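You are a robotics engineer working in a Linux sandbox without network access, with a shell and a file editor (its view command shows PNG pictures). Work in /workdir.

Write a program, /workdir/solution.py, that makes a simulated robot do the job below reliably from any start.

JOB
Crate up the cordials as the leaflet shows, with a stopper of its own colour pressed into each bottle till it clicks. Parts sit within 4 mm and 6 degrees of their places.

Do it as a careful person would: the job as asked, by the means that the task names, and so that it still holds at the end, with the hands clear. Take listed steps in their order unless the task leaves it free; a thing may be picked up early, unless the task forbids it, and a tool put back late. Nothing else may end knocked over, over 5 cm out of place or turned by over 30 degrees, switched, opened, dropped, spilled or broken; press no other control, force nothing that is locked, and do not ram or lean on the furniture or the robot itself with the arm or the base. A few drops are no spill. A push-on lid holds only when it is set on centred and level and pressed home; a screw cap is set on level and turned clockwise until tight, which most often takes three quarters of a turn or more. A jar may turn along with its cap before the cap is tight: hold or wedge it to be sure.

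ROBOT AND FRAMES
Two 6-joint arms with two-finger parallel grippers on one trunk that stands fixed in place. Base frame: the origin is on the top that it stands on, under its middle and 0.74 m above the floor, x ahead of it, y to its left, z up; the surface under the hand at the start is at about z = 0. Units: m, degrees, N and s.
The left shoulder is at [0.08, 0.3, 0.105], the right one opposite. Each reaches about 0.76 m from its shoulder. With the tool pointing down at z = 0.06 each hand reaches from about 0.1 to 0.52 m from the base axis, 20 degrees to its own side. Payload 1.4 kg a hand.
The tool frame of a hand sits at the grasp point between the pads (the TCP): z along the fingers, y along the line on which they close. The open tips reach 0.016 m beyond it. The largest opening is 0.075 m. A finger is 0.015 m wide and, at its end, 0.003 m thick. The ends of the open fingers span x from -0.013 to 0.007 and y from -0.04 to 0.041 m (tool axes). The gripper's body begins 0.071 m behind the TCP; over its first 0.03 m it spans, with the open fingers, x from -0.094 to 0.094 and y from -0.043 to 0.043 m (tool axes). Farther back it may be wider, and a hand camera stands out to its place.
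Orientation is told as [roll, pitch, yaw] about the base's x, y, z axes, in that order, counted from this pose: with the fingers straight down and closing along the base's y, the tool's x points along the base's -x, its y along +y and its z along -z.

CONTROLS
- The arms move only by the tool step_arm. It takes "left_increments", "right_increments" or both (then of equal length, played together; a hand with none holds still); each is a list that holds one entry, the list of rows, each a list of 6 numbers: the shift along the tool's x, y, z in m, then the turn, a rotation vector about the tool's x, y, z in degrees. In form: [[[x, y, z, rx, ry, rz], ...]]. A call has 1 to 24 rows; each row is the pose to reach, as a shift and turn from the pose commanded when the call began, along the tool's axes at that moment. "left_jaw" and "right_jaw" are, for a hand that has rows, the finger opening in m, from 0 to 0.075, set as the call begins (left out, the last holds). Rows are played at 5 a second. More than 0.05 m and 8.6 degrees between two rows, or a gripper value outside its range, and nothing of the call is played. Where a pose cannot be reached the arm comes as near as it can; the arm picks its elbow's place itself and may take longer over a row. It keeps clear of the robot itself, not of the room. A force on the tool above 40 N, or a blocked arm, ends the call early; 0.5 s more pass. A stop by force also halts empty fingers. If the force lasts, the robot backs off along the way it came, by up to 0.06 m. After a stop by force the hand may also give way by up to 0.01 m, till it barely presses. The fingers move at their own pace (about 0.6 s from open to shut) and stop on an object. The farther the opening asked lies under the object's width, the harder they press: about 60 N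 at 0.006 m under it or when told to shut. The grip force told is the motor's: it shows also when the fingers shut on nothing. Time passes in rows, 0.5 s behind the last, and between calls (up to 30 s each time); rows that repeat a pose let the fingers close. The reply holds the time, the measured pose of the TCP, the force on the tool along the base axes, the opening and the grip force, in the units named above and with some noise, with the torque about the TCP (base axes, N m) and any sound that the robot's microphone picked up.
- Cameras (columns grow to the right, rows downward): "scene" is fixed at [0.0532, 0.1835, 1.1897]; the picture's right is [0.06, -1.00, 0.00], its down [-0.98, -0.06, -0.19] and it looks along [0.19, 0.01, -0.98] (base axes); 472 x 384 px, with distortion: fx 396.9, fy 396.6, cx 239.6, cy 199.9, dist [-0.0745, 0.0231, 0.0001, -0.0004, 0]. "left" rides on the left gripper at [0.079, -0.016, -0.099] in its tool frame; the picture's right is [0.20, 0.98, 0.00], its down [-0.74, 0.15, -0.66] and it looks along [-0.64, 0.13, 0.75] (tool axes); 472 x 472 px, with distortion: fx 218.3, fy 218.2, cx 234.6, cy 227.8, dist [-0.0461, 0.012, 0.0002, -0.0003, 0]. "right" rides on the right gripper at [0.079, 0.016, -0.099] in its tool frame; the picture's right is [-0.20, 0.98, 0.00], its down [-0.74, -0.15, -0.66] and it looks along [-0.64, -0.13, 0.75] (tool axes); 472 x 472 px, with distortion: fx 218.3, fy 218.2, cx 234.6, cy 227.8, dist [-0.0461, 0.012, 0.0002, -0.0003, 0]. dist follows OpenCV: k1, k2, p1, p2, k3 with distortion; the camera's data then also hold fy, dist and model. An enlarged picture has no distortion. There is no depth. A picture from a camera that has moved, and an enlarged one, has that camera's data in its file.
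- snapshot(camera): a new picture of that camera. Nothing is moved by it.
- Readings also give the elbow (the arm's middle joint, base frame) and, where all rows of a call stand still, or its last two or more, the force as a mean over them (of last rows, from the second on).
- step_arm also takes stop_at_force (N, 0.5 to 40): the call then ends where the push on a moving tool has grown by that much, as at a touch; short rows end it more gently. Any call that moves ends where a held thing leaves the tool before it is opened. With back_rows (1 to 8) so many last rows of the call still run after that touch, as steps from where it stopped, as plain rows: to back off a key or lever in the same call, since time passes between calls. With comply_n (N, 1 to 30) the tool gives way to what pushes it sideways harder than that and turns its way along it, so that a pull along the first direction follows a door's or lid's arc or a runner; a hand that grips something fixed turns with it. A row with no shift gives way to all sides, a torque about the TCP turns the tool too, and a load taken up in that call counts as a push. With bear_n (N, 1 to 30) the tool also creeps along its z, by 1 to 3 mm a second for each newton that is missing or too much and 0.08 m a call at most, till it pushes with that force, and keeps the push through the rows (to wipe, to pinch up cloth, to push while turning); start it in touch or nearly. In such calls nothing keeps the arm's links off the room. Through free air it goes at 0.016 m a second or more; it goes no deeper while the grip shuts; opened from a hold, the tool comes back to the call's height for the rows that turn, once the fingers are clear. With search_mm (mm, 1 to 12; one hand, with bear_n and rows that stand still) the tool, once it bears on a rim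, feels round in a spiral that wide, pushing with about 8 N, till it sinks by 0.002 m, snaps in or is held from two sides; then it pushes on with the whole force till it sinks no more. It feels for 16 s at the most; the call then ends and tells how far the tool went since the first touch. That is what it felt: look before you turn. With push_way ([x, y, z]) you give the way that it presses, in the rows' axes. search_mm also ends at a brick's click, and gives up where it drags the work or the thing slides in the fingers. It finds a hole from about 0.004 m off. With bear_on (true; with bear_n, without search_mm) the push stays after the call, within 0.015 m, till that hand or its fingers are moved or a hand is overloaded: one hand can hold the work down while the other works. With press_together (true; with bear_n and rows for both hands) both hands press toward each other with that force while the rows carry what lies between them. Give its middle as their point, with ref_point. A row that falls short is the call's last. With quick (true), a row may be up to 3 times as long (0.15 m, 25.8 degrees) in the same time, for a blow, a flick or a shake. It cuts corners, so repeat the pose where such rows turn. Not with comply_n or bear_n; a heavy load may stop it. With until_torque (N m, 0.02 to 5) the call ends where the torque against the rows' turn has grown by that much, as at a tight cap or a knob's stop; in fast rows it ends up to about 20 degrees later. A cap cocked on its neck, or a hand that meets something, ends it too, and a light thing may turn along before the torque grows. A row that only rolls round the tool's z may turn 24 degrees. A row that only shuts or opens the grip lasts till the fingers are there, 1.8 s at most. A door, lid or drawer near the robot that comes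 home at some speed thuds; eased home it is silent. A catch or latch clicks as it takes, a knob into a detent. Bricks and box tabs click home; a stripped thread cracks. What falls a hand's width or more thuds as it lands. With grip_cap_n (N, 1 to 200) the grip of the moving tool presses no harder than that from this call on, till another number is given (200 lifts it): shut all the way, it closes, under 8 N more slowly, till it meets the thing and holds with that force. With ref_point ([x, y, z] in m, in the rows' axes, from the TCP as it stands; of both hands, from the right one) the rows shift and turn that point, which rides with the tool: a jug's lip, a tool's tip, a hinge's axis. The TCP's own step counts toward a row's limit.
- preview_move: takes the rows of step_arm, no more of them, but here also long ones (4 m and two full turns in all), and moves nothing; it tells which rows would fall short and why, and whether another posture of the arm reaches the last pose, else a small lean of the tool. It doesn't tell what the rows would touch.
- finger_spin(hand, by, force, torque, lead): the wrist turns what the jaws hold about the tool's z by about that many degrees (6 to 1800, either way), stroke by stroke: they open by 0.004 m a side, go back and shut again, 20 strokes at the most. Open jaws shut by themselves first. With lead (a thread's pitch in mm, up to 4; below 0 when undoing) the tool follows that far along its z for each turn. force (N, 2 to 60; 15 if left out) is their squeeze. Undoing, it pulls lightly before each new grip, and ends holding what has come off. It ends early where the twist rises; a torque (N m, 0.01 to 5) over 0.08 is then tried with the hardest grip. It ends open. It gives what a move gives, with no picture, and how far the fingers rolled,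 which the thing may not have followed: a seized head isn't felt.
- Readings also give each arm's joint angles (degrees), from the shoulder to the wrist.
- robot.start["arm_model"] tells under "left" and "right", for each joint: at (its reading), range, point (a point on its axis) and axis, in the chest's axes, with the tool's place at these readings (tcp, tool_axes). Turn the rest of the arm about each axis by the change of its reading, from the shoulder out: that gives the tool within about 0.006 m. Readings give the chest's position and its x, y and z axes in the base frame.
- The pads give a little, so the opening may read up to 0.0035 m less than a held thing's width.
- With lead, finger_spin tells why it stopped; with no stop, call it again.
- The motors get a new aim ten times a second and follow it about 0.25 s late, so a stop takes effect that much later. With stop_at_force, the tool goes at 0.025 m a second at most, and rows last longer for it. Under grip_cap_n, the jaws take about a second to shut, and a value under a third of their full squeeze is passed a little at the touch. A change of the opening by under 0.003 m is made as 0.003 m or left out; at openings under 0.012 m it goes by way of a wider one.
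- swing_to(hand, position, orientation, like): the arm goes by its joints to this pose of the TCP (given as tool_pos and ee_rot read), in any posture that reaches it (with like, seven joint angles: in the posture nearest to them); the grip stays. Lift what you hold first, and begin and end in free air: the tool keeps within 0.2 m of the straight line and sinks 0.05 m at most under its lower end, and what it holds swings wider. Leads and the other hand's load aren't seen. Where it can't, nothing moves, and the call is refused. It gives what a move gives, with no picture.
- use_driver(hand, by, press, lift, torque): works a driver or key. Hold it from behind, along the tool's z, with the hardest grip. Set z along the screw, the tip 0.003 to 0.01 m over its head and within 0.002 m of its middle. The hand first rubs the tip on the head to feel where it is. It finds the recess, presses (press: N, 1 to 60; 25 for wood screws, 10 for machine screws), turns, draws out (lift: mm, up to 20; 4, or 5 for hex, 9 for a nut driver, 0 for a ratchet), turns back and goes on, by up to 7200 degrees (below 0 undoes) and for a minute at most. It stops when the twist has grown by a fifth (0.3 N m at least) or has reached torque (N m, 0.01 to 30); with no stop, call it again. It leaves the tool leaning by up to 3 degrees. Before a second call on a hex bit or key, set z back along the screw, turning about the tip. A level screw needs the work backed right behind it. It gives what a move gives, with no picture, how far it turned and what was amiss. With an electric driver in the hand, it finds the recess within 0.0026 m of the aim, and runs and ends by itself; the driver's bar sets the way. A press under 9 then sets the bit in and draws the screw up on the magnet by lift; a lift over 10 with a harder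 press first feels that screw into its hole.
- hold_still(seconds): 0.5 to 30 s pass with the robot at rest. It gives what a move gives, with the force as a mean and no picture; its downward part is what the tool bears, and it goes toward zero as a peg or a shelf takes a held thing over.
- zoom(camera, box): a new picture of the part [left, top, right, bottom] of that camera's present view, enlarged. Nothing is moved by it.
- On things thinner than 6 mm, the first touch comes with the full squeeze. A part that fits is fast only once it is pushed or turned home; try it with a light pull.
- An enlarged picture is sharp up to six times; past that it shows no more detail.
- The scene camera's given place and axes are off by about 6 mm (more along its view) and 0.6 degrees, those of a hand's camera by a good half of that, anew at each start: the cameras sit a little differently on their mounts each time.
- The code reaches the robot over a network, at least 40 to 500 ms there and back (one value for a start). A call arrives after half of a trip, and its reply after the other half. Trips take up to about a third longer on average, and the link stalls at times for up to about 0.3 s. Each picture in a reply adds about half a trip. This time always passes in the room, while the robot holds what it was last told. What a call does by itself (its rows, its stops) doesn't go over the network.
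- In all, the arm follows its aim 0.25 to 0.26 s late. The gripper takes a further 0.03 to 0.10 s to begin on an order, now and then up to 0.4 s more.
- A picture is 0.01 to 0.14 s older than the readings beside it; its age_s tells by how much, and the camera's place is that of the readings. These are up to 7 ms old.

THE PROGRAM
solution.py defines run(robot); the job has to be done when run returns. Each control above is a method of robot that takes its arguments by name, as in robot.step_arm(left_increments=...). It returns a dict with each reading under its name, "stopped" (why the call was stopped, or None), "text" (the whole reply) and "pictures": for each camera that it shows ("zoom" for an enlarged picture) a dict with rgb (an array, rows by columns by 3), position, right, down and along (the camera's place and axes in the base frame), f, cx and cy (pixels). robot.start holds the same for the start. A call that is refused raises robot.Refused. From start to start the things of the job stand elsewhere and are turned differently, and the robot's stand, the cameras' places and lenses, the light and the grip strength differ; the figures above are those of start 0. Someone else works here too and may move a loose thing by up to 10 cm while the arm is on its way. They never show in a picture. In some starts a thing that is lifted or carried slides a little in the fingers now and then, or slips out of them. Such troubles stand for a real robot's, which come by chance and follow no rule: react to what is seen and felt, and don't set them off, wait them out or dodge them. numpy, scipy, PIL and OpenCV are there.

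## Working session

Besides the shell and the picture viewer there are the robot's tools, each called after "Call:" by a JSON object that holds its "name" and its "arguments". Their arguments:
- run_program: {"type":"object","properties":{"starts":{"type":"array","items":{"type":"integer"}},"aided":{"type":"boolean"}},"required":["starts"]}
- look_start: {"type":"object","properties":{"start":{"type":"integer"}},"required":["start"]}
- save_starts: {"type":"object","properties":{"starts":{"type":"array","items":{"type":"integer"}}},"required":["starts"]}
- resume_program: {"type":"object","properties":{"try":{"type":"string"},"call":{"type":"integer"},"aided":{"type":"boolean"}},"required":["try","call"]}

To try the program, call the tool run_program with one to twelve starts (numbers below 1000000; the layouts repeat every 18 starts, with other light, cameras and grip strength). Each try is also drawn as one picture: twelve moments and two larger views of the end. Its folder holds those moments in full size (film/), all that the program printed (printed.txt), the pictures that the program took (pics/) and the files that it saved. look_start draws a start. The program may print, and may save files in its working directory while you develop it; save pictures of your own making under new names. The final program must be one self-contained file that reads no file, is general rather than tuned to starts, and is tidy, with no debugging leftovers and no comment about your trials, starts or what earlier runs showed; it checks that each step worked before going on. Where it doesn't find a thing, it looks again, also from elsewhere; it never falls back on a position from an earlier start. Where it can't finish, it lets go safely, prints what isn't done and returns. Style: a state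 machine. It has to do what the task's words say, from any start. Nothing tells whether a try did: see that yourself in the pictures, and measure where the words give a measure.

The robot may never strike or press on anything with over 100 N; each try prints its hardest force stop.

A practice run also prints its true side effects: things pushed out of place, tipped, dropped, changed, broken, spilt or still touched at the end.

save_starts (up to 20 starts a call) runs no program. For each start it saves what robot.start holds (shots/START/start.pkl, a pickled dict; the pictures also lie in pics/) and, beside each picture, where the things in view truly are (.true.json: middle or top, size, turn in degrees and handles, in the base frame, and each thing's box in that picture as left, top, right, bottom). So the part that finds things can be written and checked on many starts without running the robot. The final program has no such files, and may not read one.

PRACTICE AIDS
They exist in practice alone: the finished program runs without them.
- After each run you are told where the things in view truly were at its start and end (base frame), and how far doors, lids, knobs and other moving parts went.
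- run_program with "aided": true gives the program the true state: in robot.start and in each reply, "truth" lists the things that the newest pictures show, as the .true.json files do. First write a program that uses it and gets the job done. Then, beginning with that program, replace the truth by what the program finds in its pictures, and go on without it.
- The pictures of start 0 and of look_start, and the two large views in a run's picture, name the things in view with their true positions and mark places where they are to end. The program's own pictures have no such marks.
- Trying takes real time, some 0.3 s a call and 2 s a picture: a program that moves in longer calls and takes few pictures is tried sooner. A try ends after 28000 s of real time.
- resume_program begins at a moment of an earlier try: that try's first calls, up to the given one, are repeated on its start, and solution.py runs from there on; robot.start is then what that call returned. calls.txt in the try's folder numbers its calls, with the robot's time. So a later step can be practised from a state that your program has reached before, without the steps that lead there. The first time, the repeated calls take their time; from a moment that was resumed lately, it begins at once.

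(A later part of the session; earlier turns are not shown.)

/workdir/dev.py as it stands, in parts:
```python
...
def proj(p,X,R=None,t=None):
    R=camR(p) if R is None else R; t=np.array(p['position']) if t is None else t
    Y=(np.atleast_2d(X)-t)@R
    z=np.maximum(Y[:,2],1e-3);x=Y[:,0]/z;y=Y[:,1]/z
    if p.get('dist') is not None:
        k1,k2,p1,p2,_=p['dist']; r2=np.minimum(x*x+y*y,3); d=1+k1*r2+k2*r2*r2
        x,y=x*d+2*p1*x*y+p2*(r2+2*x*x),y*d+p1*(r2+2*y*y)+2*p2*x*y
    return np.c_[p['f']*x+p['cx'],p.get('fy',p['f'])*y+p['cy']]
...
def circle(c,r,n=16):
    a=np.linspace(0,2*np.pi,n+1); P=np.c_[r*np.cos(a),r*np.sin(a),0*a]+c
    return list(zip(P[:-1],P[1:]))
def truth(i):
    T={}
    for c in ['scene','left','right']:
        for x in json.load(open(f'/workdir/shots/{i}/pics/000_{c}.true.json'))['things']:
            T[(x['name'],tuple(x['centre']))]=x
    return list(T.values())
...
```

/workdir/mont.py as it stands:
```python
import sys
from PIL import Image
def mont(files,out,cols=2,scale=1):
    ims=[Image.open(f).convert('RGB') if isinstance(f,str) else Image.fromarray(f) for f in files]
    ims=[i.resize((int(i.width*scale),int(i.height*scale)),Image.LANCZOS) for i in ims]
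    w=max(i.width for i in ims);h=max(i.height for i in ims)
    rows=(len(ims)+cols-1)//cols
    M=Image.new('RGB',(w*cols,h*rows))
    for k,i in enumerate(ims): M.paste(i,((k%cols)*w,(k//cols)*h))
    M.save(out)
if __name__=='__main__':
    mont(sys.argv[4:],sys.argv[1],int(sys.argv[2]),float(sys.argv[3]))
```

Call:
{"name": "run_program", "arguments": {"starts": [3]}}

```text
start 3: the program ran to its end; ended at 38 s after 41 calls; force stops 0; side effects: none; picture: runs/005_start3/film.png
truly, at the start (base frame, m): cordial crate middle [0.401, 0.018, 0.037], turned -92.0 degrees; long divider middle [0.379, 0.263, 0.055], turned -99.0 degrees; short divider middle [0.28, 0.278, 0.055], turned -99.0 degrees; short divider middle [0.329, 0.271, 0.055], turned -99.0 degrees; plum cordial bottle middle [0.246, -0.396, 0.083], turned 153.0 degrees; apple cordial bottle middle [0.548, -0.347, 0.083], turned -73.0 degrees; rhubarb cordial bottle middle [0.334, -0.351, 0.083], turned -154.0 degrees; rhubarb cordial bottle middle [0.561, -0.081, 0.083], turned -121.0 degrees; apple cordial bottle middle [0.111, -0.151, 0.083], turned 9.0 degrees; plum cordial bottle middle [0.621, -0.218, 0.083], turned 95.0 degrees; purple stopper middle [0.186, 0.221, 0.015], turned -78.0 degrees; yellow stopper middle [0.203, 0.017, 0.015], turned 98.0 degrees; pink stopper middle [0.424, -0.195, 0.015], turned -91.0 degrees; pink stopper middle [0.331, -0.257, 0.015], turned 17.0 degrees; yellow stopper middle [0.151, 0.053, 0.015], turned -19.0 degrees; purple stopper middle [0.459, 0.205, 0.015], turned 99.0 degrees
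truly, at the end (base frame, m): cordial crate middle [0.401, 0.018, 0.037], turned -92.0 degrees; long divider middle [0.379, 0.263, 0.055], turned -99.0 degrees; short divider middle [0.28, 0.278, 0.055], turned -99.0 degrees; short divider middle [0.329, 0.271, 0.055], turned -99.0 degrees; plum cordial bottle middle [0.246, -0.396, 0.083], turned 153.0 degrees; apple cordial bottle middle [0.548, -0.347, 0.083], turned -73.0 degrees; rhubarb cordial bottle middle [0.334, -0.351, 0.083], turned -154.0 degrees; rhubarb cordial bottle middle [0.561, -0.081, 0.083], turned -121.0 degrees; apple cordial bottle middle [0.111, -0.151, 0.083], turned 9.0 degrees; plum cordial bottle middle [0.621, -0.218, 0.083], turned 95.0 degrees; purple stopper middle [0.186, 0.221, 0.015], turned -78.0 degrees; yellow stopper middle [0.203, 0.017, 0.015], turned 98.0 degrees; pink stopper middle [0.424, -0.195, 0.015], turned -91.0 degrees; pink stopper middle [0.331, -0.257, 0.015], turned 17.0 degrees; yellow stopper middle [0.151, 0.053, 0.015], turned -19.0 degrees; purple stopper middle [0.459, 0.205, 0.015], turned 99.0 degrees
```

```bash
cd /workdir; cat >> dev.py <<'E'
def pics(run):
    log=pickle.load(open(glob.glob(f'/workdir/runs/{run}')[0]+'/log.pkl','rb')); out=[]; last=log[0][2]
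    for n,kw,r in log:
        if 'left_tool_pos' in r: last=r
        if n=='start': continue
        for k,p in r['pictures'].items():
            p=dict(p); p['cam']=kw.get('camera',k); p['r']=last; p['zoom']=k=='zoom'; out.append(p)
    return log,out
E
cat > tmp/t.py <<'E'
from dev import *
log,P=pics('005_start3')
print([(i,round(p['f'])) for i,p in enumerate(P)])
mont([p['rgb'] for p in P if p['zoom']]+[P[-1]['rgb']],'tmp/a.png',4,1.0)
E
./py tmp/t.py
```

```text
[(0, 218), (1, 511), (2, 218), (3, 387), (4, 959), (5, 218), (6, 1176), (7, 574), (8, 218), (9, 1580), (10, 1240), (11, 218), (12, 431), (13, 1141), (14, 1043), (15, 218), (16, 1293), (17, 218), (18, 218), (19, 218), (20, 218)]
```

View /workdir/tmp/a.png

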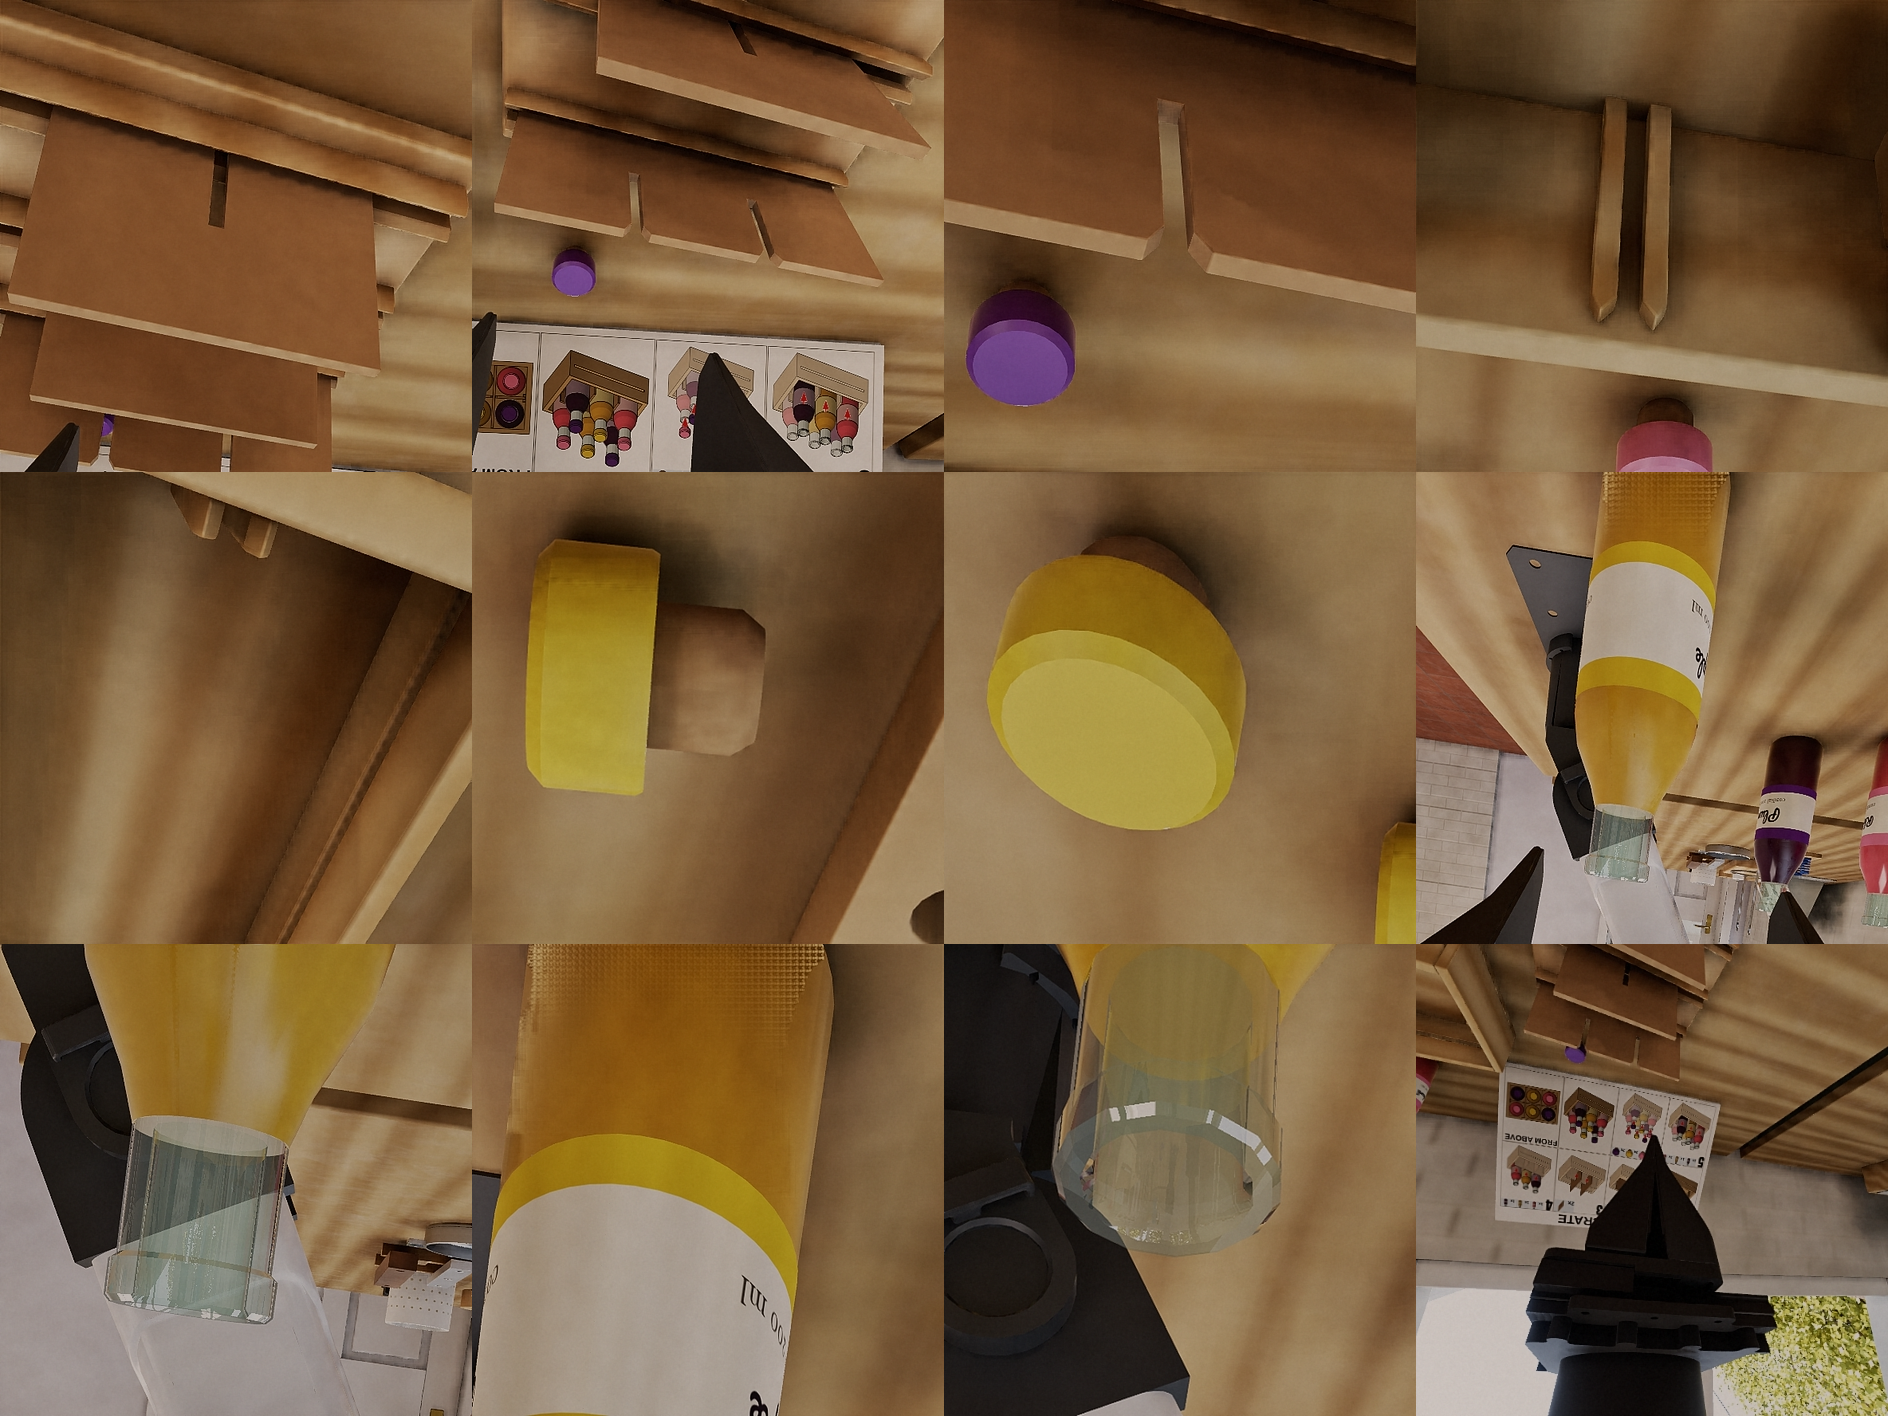

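```bash
cd /workdir; cat > src/geom.py <<'E'
import time

import cv2
import numpy as np
from scipy import ndimage

# ---------------------------------------------------------------- geometry

UP = np.array([0.0, 0.0, 1.0])
DEG = np.pi / 180
TOOL_DOWN = np.diag([-1.0, 1.0, -1.0])


def unit(v):
    v = np.asarray(v, float)
    return v / np.maximum(np.linalg.norm(v, axis=-1, keepdims=True), 1e-12)


def skew(v):
    return np.array([[0, -v[2], v[1]], [v[2], 0, -v[0]], [-v[1], v[0], 0.0]])


def rot(v):
    """Rotation matrix of a rotation vector."""
    return cv2.Rodrigues(np.array(v, float))[0]


def rot_z(angle):
    c, s = np.cos(angle), np.sin(angle)
    return np.array([[c, -s, 0], [s, c, 0], [0, 0, 1.0]])


def rotvec(R):
    v = np.array([R[2, 1] - R[1, 2], R[0, 2] - R[2, 0], R[1, 0] - R[0, 1]]) / 2
    s, c = np.linalg.norm(v), (np.trace(R) - 1) / 2
    if c < -0.99:
        return cv2.Rodrigues(np.ascontiguousarray(R))[0].ravel()
    return v if s < 1e-9 else v * np.arctan2(s, c) / s


def pose(p=(0, 0, 0), R=None):
    T = np.eye(4)
    T[:3, 3] = p
    if R is not None:
        T[:3, :3] = R
    return T


def flat_pose(x, y, yaw=0.0, z=0.0):
    return pose((x, y, z), rot_z(yaw))


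def inv(T):
    return pose(-T[:3, :3].T @ T[:3, 3], T[:3, :3].T)


def apply(T, X):
    return np.asarray(X, float) @ T[:3, :3].T + T[:3, 3]


def twist(x):
    """Pose of a small motion (shift, rotation vector)."""
    return pose(x[:3], rot(x[3:]))


def untwist(T):
    return np.r_[T[:3, 3], rotvec(T[:3, :3])]


def adjoint(T):
    """Carries a small motion from the frame T into the frame that T is given in."""
    A = np.zeros((6, 6))
    A[:3, :3] = A[3:, 3:] = T[:3, :3]
    A[:3, 3:] = skew(T[:3, 3]) @ T[:3, :3]
    return A


def orthonormal(R):
    u, _, vt = np.linalg.svd(R)
    return u @ vt


def yaw_of(T):
    return np.arctan2(T[1, 0], T[0, 0])


def wrap(angle, period=2 * np.pi):
    return (angle + period / 2) % period - period / 2


def from_rpy(rpy):
    r, p, y = np.radians(rpy)
    return rot_z(y) @ rot([0, p, 0]) @ rot([r, 0, 0]) @ TOOL_DOWN


def to_rpy(R):
    M = R @ TOOL_DOWN
    angles = np.arctan2(M[2, 1], M[2, 2]), -np.arcsin(np.clip(M[2, 0], -1, 1)), np.arctan2(M[1, 0], M[0, 0])
    return [float(a / DEG) for a in angles]


def tool_turn(heading, lean, side=0.0):
    """Tool orientation whose fingers lean from straight down toward a heading."""
    return rot_z(heading) @ rot([0, -lean, 0]) @ rot([side, 0, 0]) @ TOOL_DOWN
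E
cat > tmp/ed.py <<'E'
from geom import *
class View:
    def __init__(s,p):
        s.rgb=p['rgb']; s.f=np.array([p['f'],p.get('fy',p['f'])]); s.c=np.array([p['cx'],p['cy']])
        s.k=p['dist'][:2] if p.get('dist') is not None else (0,0)
        s.given=pose(p['position'],orthonormal(np.array([p['right'],p['down'],p['along']]).T))
        s.log=np.log(s.rgb.astype(np.float32)+20); s.h,s.w=s.rgb.shape[:2]
        s.mask=np.zeros((s.h,s.w),bool)
    def project(s,Y):
        xy=Y[...,:2]/np.maximum(Y[...,2:],1e-3); r2=np.minimum((xy**2).sum(-1,keepdims=True),3)
        return xy*(1+s.k[0]*r2+s.k[1]*r2*r2)*s.f+s.c
    def rays(s,uv):
        d=(np.asarray(uv,float)-s.c)/s.f; xy=d
        for _ in range(6):
            r2=(xy**2).sum(-1,keepdims=True); xy=d/(1+s.k[0]*r2+s.k[1]*r2*r2)
        return np.concatenate([xy,np.ones_like(xy[...,:1])],-1)
def seg(a,b,step,faces=None):
    a,b=np.array(a,float),np.array(b,float); n=max(1,int(round(np.linalg.norm(b-a)/step)))
    X=a+((np.arange(n)+.5)/n)[:,None]*(b-a); return X,np.tile(unit(b-a),(n,1))
def rect(x,y,z,step):
    P=[(-x,-y,z),(x,-y,z),(x,y,z),(-x,y,z)]; return [seg(P[i],P[(i+1)%4],step) for i in range(4)]
def ring(r,z,n=16,c=(0,0)):
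    a=(np.arange(n)+.5)*2*np.pi/n; return np.c_[c[0]+r*np.cos(a),c[1]+r*np.sin(a),z+0*a],np.c_[-np.sin(a),np.cos(a),0*a]
def hits_box(C,X,lo,hi):
    d=X-C; d=np.where(np.abs(d)<1e-9,1e-9,d); a=(np.array(lo)-C)/d; b=(np.array(hi)-C)/d
    t0=np.minimum(a,b).max(1); t1=np.maximum(a,b).min(1)
    return (t0<t1)&(t0<1)&(t1>0)
def hits_cyl(C,X,r,z0,z1):
    d=X-C; A=(d[:,:2]**2).sum(1)+1e-12; B=d[:,:2]@C[:2]; disc=B*B-A*(C[:2]@C[:2]-r*r); sq=np.sqrt(np.maximum(disc,0))
    dz=np.where(np.abs(d[:,2])<1e-9,1e-9,d[:,2]); a=(z0-C[2])/dz; b=(z1-C[2])/dz
    t0=np.maximum((-B-sq)/A,np.minimum(a,b)); t1=np.minimum((-B+sq)/A,np.maximum(a,b))
    return (disc>0)&(t0<t1)&(t0<1)&(t1>0)
class Shape:
    boxes=();cyls=()
    def hides(s,C,X,m):
        h=np.zeros(len(X),bool)
        for lo,hi in s.boxes: h|=hits_box(C,X,np.array(lo)-m,np.array(hi)+m)
        for r,z0,z1 in s.cyls: h|=hits_cyl(C,X,r+m,z0-m,z1+m)
        return h
class Crate(Shape):
    L,W,H,l,w=0.0965,0.065,0.074,0.0865,0.057
    def __init__(s):
        L,W,H,l,w=s.L,s.W,s.H,s.l,s.w
        s.boxes=[((-L,-W,0),(L,-w,H)),((-L,w,0),(L,W,H)),((-L,-W,0),(-l,W,H)),((l,-W,0),(L,W,H))]
    def edges(s,C,step):
        E=rect(s.L,s.W,s.H,step)+rect(s.l,s.w,s.H,step)
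        for i in(-1,1):
            for j in(-1,1):
                if (C[0]*i>s.L)!=(C[1]*j>s.W): E.append(seg((i*s.L,j*s.W,0.005),(i*s.L,j*s.W,s.H),step))
        return E
class Plate(Shape):
    def __init__(s,half): s.half=half; s.boxes=[((-half,-.002,0),(half,.002,.086))]
    def edges(s,C,step):
        y=0.002*np.sign(C[1]); h=s.half
        E=[seg((-h,y,.086),(h,y,.086),step),seg((-h,-y,.086),(h,-y,.086),step)]
        for i in(-1,1): E.append(seg((i*h,-y if C[0]*i>h else y,.02),(i*h,-y if C[0]*i>h else y,.086),step))
        return E
class Strip(Shape):
    L,W,H,pitch,r=0.128,0.021,0.018,0.042,0.0105
    def __init__(s): s.boxes=[((-s.L,-s.W,0),(s.L,s.W,s.H))]
    def edges(s,C,step):
        return rect(s.L,s.W,s.H,step)+[ring(s.r,s.H,8,((i-2.5)*s.pitch,0)) for i in range(6)]
class Stopper(Shape):
    cyls=[(0.015,0.014,0.0275)]
    def edges(s,C,step):
        a=np.arctan2(C[1],C[0]); E=[]
        X,T=ring(.015,.0275,14); far=X[:,:2]@C[:2]<0; E.append((X[far],T[far]))
        X,T=ring(.015,.0145,14); E.append((X[~far],T[~far]))
        return E
class Bottle(Shape):
    cyls=[(0.026,0,0.11),(0.014,0.11,0.165)]
    def edges(s,C,step):
        a=np.arctan2(C[1],C[0]); d=np.arccos(min(1,.026/np.hypot(C[0],C[1])))
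        return [seg((.026*np.cos(a+k*d),.026*np.sin(a+k*d),.01),(.026*np.cos(a+k*d),.026*np.sin(a+k*d),.09),step) for k in(-1,1)]
def samples(view,C,bodies,which,px=9):
    """returns world pts, tangents, body index, edge id"""
    out=[];k=0
    for i in which:
        sh,T=bodies[i]; Cl=apply(inv(T),C[:3,3]); step=max(0.003,px*np.linalg.norm(Cl)/view.f[0])
        for X,D in sh.edges(Cl,step):
            out.append((apply(T,X),D@T[:3,:3].T,np.full(len(X),i),np.full(len(X),k)));k+=1
    X,D,B,E=[np.concatenate(a) for a in zip(*out)]
    Y=apply(inv(C),X); uv=view.project(Y)
    ok=(Y[:,2]>.02)&(uv>4).all(1)&(uv[:,0]<view.w-5)&(uv[:,1]<view.h-5)
    for i,(sh,T) in enumerate(bodies):
        Ti=inv(T); ok&=~np.where(B==i,sh.hides(apply(Ti,C[:3,3]),apply(Ti,X),-.0005),sh.hides(apply(Ti,C[:3,3]),apply(Ti,X),.002))
    ok[ok]=~view.mask[uv[ok,1].astype(int),uv[ok,0].astype(int)]
    return X[ok],D[ok],B[ok],E[ok]
def linearise(view,C,X,D):
    Ci=inv(C); Y=apply(Ci,X); uv=view.project(Y); e=1e-5
    G=np.stack([(view.project(Y+e*Ci[:3,j])-uv)/e for j in range(3)],-1)
    t=unit(np.einsum('nij,nj->ni',G,D)); n=np.c_[-t[:,1],t[:,0]]
    g=np.einsum('ni,nij->nj',n,G)
    return uv,n,t,np.c_[g,np.cross(X,g)]
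def profiles(view,uv,n,t,reach):
    s=np.arange(-reach-5,reach+5.01,0.5); w=np.arange(-3,3.1,1.5)
    P=(uv[:,None,None]+s[None,:,None,None]*n[:,None,None]+w[None,None,:,None]*t[:,None,None]).astype(np.float32).reshape(len(uv),-1,2)
    v=cv2.remap(view.log,P,None,cv2.INTER_LINEAR,borderMode=cv2.BORDER_REPLICATE).reshape(len(uv),len(s),len(w),3).mean(2)
    d=2*(ndimage.gaussian_filter1d(v,1.6,axis=1,order=1)-ndimage.gaussian_filter1d(v,6,axis=1,order=1))
    raw=2*ndimage.gaussian_filter1d(v,1.6,axis=1,order=1)
    m=np.where((d*raw).sum(-1)>0,np.linalg.norm(d,axis=-1),0)
    return s[10:-10],m[:,10:-10]
def peaks(s,m,at,win):
    pk=np.zeros_like(m,bool); pk[:,1:-1]=(m[:,1:-1]>m[:,:-2])&(m[:,1:-1]>=m[:,2:])
    sc=np.where(pk,np.sqrt(m)*np.exp(-.5*((s-at[:,None])/win)**2),0); k=np.clip(sc.argmax(1),1,len(s)-2); i=np.arange(len(m))
    a,b,c=m[i,k-1],m[i,k],m[i,k+1]
    return s[k]+0.25*(a-c)/np.minimum(a-2*b+c,-1e-9)*(sc[i,k]>0),np.where(sc[i,k]>0,b,0)
def search(s,m,J,S,rng):
    q=m/(m+0.03); w,V=np.linalg.eigh(S); A=V*np.sqrt(np.maximum(w,0)); JA=J@A
    Z=rng.normal(size=(2500,6)); base=np.arange(len(m))*len(s)
    spread=np.sqrt((JA**2).sum(1).mean()); H=JA.T@JA/len(m)
    for blur in [b for b in (6,4,2.8,2,1.4,1,0.7) if b<max(spread*.6,1.1)]:
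        qq=ndimage.gaussian_filter1d(q,2*blur,axis=1,mode='nearest').ravel()
        k=np.clip(((Z@JA.T-s[0])*2+.5).astype(int),0,len(s)-1)
        sc=qq[k+base].mean(1)-0.001*(Z**2).sum(1); o=np.argsort(-sc)[:40]; best=Z[o[0]]
        Lc=np.linalg.cholesky(np.linalg.inv(np.eye(6)*2+H*4/blur**2))
        Z=np.r_[Z[o],Z[o[(40*rng.random(800)**2).astype(int)]]+rng.normal(size=(800,6))@Lc.T]
    return A@best
def overlay(view,C,X,im=None,col=(0,255,0),sc=1):
    im=cv2.resize(view.rgb,None,fx=sc,fy=sc,interpolation=cv2.INTER_CUBIC) if im is None else im
    for u in (view.project(apply(inv(C),X))+.5)*sc-.5: cv2.circle(im,tuple(np.round(u*16).astype(int)),10,col,-1,cv2.LINE_AA,4)
    return im
def fit_view(view,C,bodies,which,S,reach,rng):
    X,D,B,E=samples(view,C,bodies,which); uv,n,t,J=linearise(view,C,X,D); s,m=profiles(view,uv,n,t,reach)
    x=search(s,m,J,S,rng); C=inv(twist(x))@C
    for win in(2,1.5,1,1):
        X,D,B,E=samples(view,C,bodies,which); uv,n,t,J=linearise(view,C,X,D); s,m=profiles(view,uv,n,t,5)
        r,st=peaks(s,m,np.zeros(len(m)),win); w=st/(st+.03)/(1+(r/win)**2)**2
        x=np.linalg.solve(J.T@(J*w[:,None])+np.linalg.inv(S),J.T@(w*r)); C=inv(twist(x))@C
    return C,(X,B,E,J,r-J@x,w)
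E
cat > tmp/t.py <<'E'
from dev import *
sys.path.insert(0,'tmp')
from ed import *
log,P=pics('004_start21')
rng=np.random.default_rng(0)
def rectify(v,C,T,z,xr,yr,ppm=4000):
    x=np.arange(xr[0],xr[1],1/ppm);y=np.arange(yr[1],yr[0],-1/ppm);X,Y=np.meshgrid(x,y)
    uv=v.project(apply(inv(C)@T,np.stack([X,Y,0*X+z],-1))).astype(np.float32)
    return cv2.remap(v.rgb,uv,None,cv2.INTER_CUBIC)
v=View(P[73]);T=flat_pose(.401,.018,-92*DEG);b=[(Crate(),T)]
S=adjoint(v.given)@np.diag([.006,.006,.008,.008,.008,.008])**2@adjoint(v.given).T
C,(X,B,E,J,r,w)=fit_view(v,v.given,b,[0],S,50,rng)
for e in np.unique(E): print(e,np.round(np.average(r[E==e],weights=w[E==e]+1e-9),2),w[E==e].mean().round(2))
print(untwist(inv(v.given)@C))
im=overlay(v,C,X,sc=2)
v2=View(P[75]);v3=View(P[74])
im2=np.maximum(rectify(v2,C,flat_pose(.25,0,-90*DEG),.018,(-.17,.17),(-.05,.05)),rectify(v3,C,flat_pose(.25,0,-90*DEG),.018,(-.17,.17),(-.05,.05)))
for k in range(0,im2.shape[1],40): im2[:8,k]=255
for k in range(0,im2.shape[0],40): im2[k,:8]=255
M=np.zeros((766+400,1360,3),np.uint8);M[:766,:944]=im;M[766:766+im2.shape[0],:im2.shape[1]]=im2[:400,:1360]
mont([M],'tmp/a.png',1)
E
./py tmp/t.py
```

```text
0 -0.06 0.84
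1 0.15 0.78
2 0.04 0.84
3 -0.18 0.07
4 0.07 0.87
5 -0.29 0.51
6 -0.13 0.25
7 -0.01 0.49
9 0.07 0.18
[ 0.0004 -0.0059 -0.0188  0.0089  0.0011 -0.0093]
```

View /workdir/tmp/a.png

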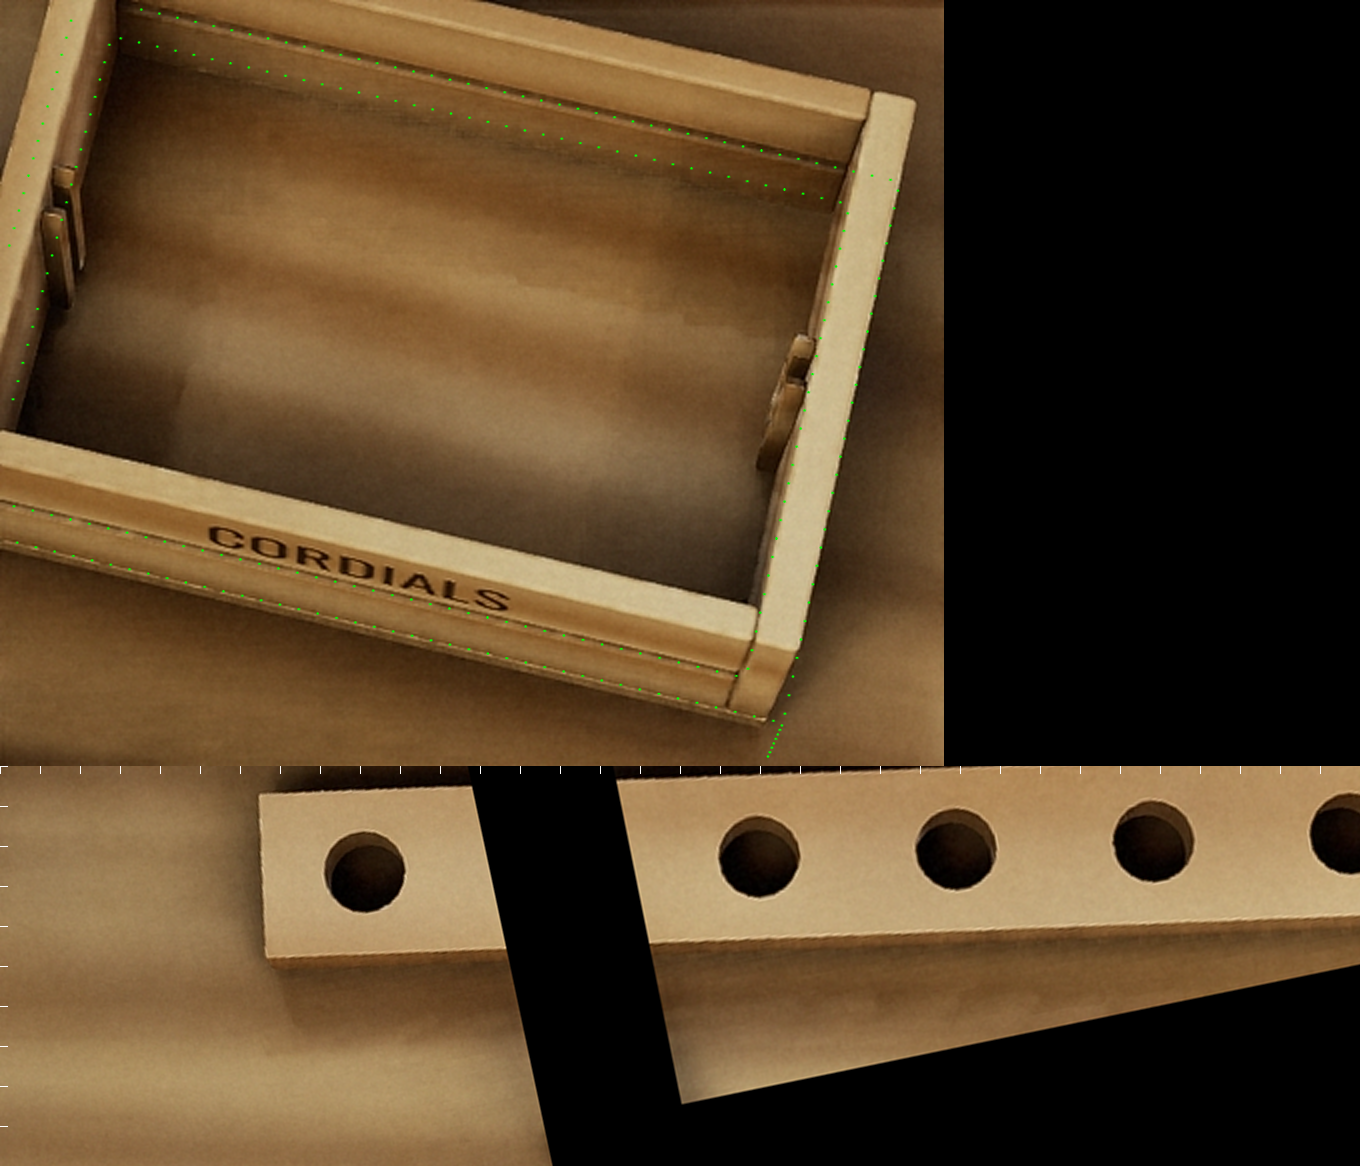

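```bash
cd /workdir; python3 - <<'E'
s=open('tmp/ed.py').read()
s=s.replace('''def seg(a,b,step,faces=None):
    a,b=np.array(a,float),np.array(b,float); n=max(1,int(round(np.linalg.norm(b-a)/step)))
    X=a+((np.arange(n)+.5)/n)[:,None]*(b-a); return X,np.tile(unit(b-a),(n,1))
def rect(x,y,z,step):
    P=[(-x,-y,z),(x,-y,z),(x,y,z),(-x,y,z)]; return [seg(P[i],P[(i+1)%4],step) for i in range(4)]
def ring(r,z,n=16,c=(0,0)):
    a=(np.arange(n)+.5)*2*np.pi/n; return np.c_[c[0]+r*np.cos(a),c[1]+r*np.sin(a),z+0*a],np.c_[-np.sin(a),np.cos(a),0*a]
''','''LIGHT=unit([1,1,1.2]);ANY=np.zeros(3)
def seg(a,b,step,side=(0,0,0),tone=ANY):
    a,b=np.array(a,float),np.array(b,float); n=max(1,int(round(np.linalg.norm(b-a)/step)))
    X=a+((np.arange(n)+.5)/n)[:,None]*(b-a); return np.c_[X,np.tile(np.r_[unit(b-a),side,tone],(n,1))]
def rect(x,y,z,step,sg=1):
    P=np.array([(-x,-y,z),(x,-y,z),(x,y,z),(-x,y,z)]); return [seg(P[i],P[(i+1)%4],step,sg*np.cross(UP,unit(P[(i+1)%4]-P[i])),LIGHT) for i in range(4)]
def ring(r,z,n=16,c=(0,0),tone=ANY):
    a=(np.arange(n)+.5)*2*np.pi/n; return np.c_[c[0]+r*np.cos(a),c[1]+r*np.sin(a),z+0*a,-np.sin(a),np.cos(a),0*a,np.cos(a),np.sin(a),0*a,np.tile(tone,(n,1))]
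''')
s=s.replace("rect(s.l,s.w,s.H,step)","rect(s.l,s.w,s.H,step,-1)")
s=s.replace("E=[seg((-h,y,.086),(h,y,.086),step),seg((-h,-y,.086),(h,-y,.086),step)]","E=[seg((-h,y,.086),(h,y,.086),step,(0,-y*500,0),LIGHT),seg((-h,-y,.086),(h,-y,.086),step)]")
s=s.replace("0.128,0.021,0.018,0.042,0.0105","0.15,0.021,0.014,0.05,0.0102").replace("((i-2.5)*s.pitch,0))","((i-2.5)*s.pitch,0),LIGHT)")
s=s.replace("X,T=ring(.015,.0275,14); far=X[:,:2]@C[:2]<0; E.append((X[far],T[far]))","X=ring(.015,.0275,14); far=X[:,:2]@C[:2]<0; E.append(X[far])").replace("X,T=ring(.015,.0145,14); E.append((X[~far],T[~far]))","X=ring(.015,.0145,14); E.append(X[~far])")
s=s.replace('''        for X,D in sh.edges(Cl,step):
            out.append((apply(T,X),D@T[:3,:3].T,''','''        for A in sh.edges(Cl,step):
            X=A[:,:3]
            out.append((apply(T,X),np.c_[A[:,3:6]@T[:3,:3].T,A[:,6:9]@T[:3,:3].T,A[:,9:]],''')
s=s.replace('''G,D)); n=np.c_[-t[:,1],t[:,0]]
    g=np.einsum('ni,nij->nj',n,G)
''','''G,D[:,:3])); n=np.c_[-t[:,1],t[:,0]]
    g=np.einsum('ni,nij->nj',n,G); sg=np.where((g*D[:,3:6]).sum(1)<0,-1,1)[:,None]; g*=sg; n*=sg
''')
s=s.replace("def profiles(view,uv,n,t,reach):","def profiles(view,uv,n,t,reach,tone):").replace("np.linalg.norm(d,axis=-1),0)\n","np.linalg.norm(d,axis=-1),0)\n    m=np.where(tone.any(1)[:,None],np.maximum(0,np.minimum((d*tone[:,None]).sum(-1),(raw*tone[:,None]).sum(-1))),m*.7)\n")
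s=s.replace("t,reach)\n    x=","t,reach,D[:,6:])\n    x=").replace("n,t,5)","n,t,5,D[:,6:])").replace("q=m/(m+0.03)","q=m/(m+0.08)")
open('tmp/ed.py','w').write(s)
E
cat > tmp/t.py <<'E'
from dev import *
sys.path.insert(0,'tmp')
from ed import *
run=sys.argv[1]
log,P=pics(run)
rng=np.random.default_rng(0)
T=truth(3);bodies=[]
for x in T:
    c=x['centre'];n=x['name']
    if 'crate' in n: bodies.append((Crate(),flat_pose(c[0],c[1],x['yaw']*DEG)))
    elif 'divider' in n: bodies.append((Plate(x['size'][0]/2),flat_pose(c[0],c[1],x['yaw']*DEG,.012)))
    elif 'bottle' in n: bodies.append((Bottle(),flat_pose(c[0],c[1])))
    elif 'stopper' in n and x['tilt']==0: bodies.append((Stopper(),flat_pose(c[0],c[1])))
bodies.append((Strip(),flat_pose(.2635,-.03,-88*DEG)))
V=[View(p) for p in P[:72]]
for h in(0,36):
    mx=np.percentile(np.array([v.rgb[...,0].astype(int)*2-v.rgb[...,2] for v in V[h:h+36]]),90,axis=0)
    m=cv2.dilate((mx<85).astype(np.uint8),np.ones((7,7)))>0
    m[330:]=True
    for v in V[h:h+36]: v.mask=m
ims=[];res=[]
for i,v in enumerate(V):
    A=adjoint(v.given);S=A@np.diag([.008,.008,.008,.04,.04,.04])**2@A.T
    C,(X,B,E,J,r,w)=fit_view(v,v.given,bodies,range(len(bodies)),S,35,rng)
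    d=untwist(inv(v.given)@C); res.append(C)
    if i%4==0: print(i,(d[:3]*1e3).round(1),(d[3:]/DEG).round(2),len(w),w.mean().round(2),w[B==len(bodies)-1].mean().round(2))
    if i%12==0: ims.append(overlay(v,C,X,sc=1.4)[:480])
mont(ims,'tmp/a.png',3)
pickle.dump((bodies,res),open(f'tmp/{run}.pkl','wb'))
E
time ./py tmp/t.py 004_start3 2>&1 | grep -v -i warn
```

```text
  if i%4==0: print(i,(d[:3]*1e3).round(1),(d[3:]/DEG).round(2),len(w),w.mean().round(2),w[B==len(bodies)-1].mean().round(2))
  ret = ret.dtype.type(ret / rcount)
0 [-10.5   1.5   2.5] [-2.36  2.7   1.34] 165 0.63 nan
4 [-11.1   8.7  -0.1] [-1.91  3.    1.2 ] 271 0.48 0.23
8 [-9.9  2.1  1.4] [-2.83  2.19  1.19] 273 0.51 0.19
12 [-6.  12.4  0.9] [1.95 2.71 1.72] 242 0.54 0.28
16 [-8.3  6.8 -3.1] [-1.66  3.13  1.47] 277 0.47 0.27
20 [-12.5   6.6   2.6] [-0.96  3.36  1.96] 246 0.48 0.25
24 [-8.8  9.6  1.1] [1.2  3.07 2.07] 254 0.52 0.23
28 [-6.   7.3  1.5] [-0.14  3.1   2.11] 242 0.6 0.15
32 [-13.6   2.9   1.6] [-3.47  1.94  0.43] 188 0.52 0.17
36 [-1.6  1.8  6.3] [-0.42 -1.71 -1.34] 157 0.53 nan
40 [ 0.4 -0.8 11. ] [-2.56 -1.94 -1.07] 292 0.39 0.19
44 [-3.1  9.   1.8] [ 2.02 -1.84 -0.77] 252 0.46 0.4
48 [ 7.8 15.1  1.5] [ 2.29 -2.27 -1.21] 273 0.36 0.47
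52 [ 1.   4.  -0.5] [ 1.98 -2.12  0.69] 224 0.49 0.37
56 [1.3 5.8 3.9] [ 0.15 -2.59 -0.86] 275 0.41 0.3
60 [-1.1 -0.5  6.6] [-0.52 -1.51 -2.14] 176 0.51 0.03
64 [-3.4  0.6  6.9] [-1.92 -0.61 -1.14] 230 0.44 0.32
68 [0.8 2.6 2. ] [ 1.23 -2.4  -0.88] 174 0.57 nan
real	0m8.241s
user	0m7.148s
sys	0m0.638s
```

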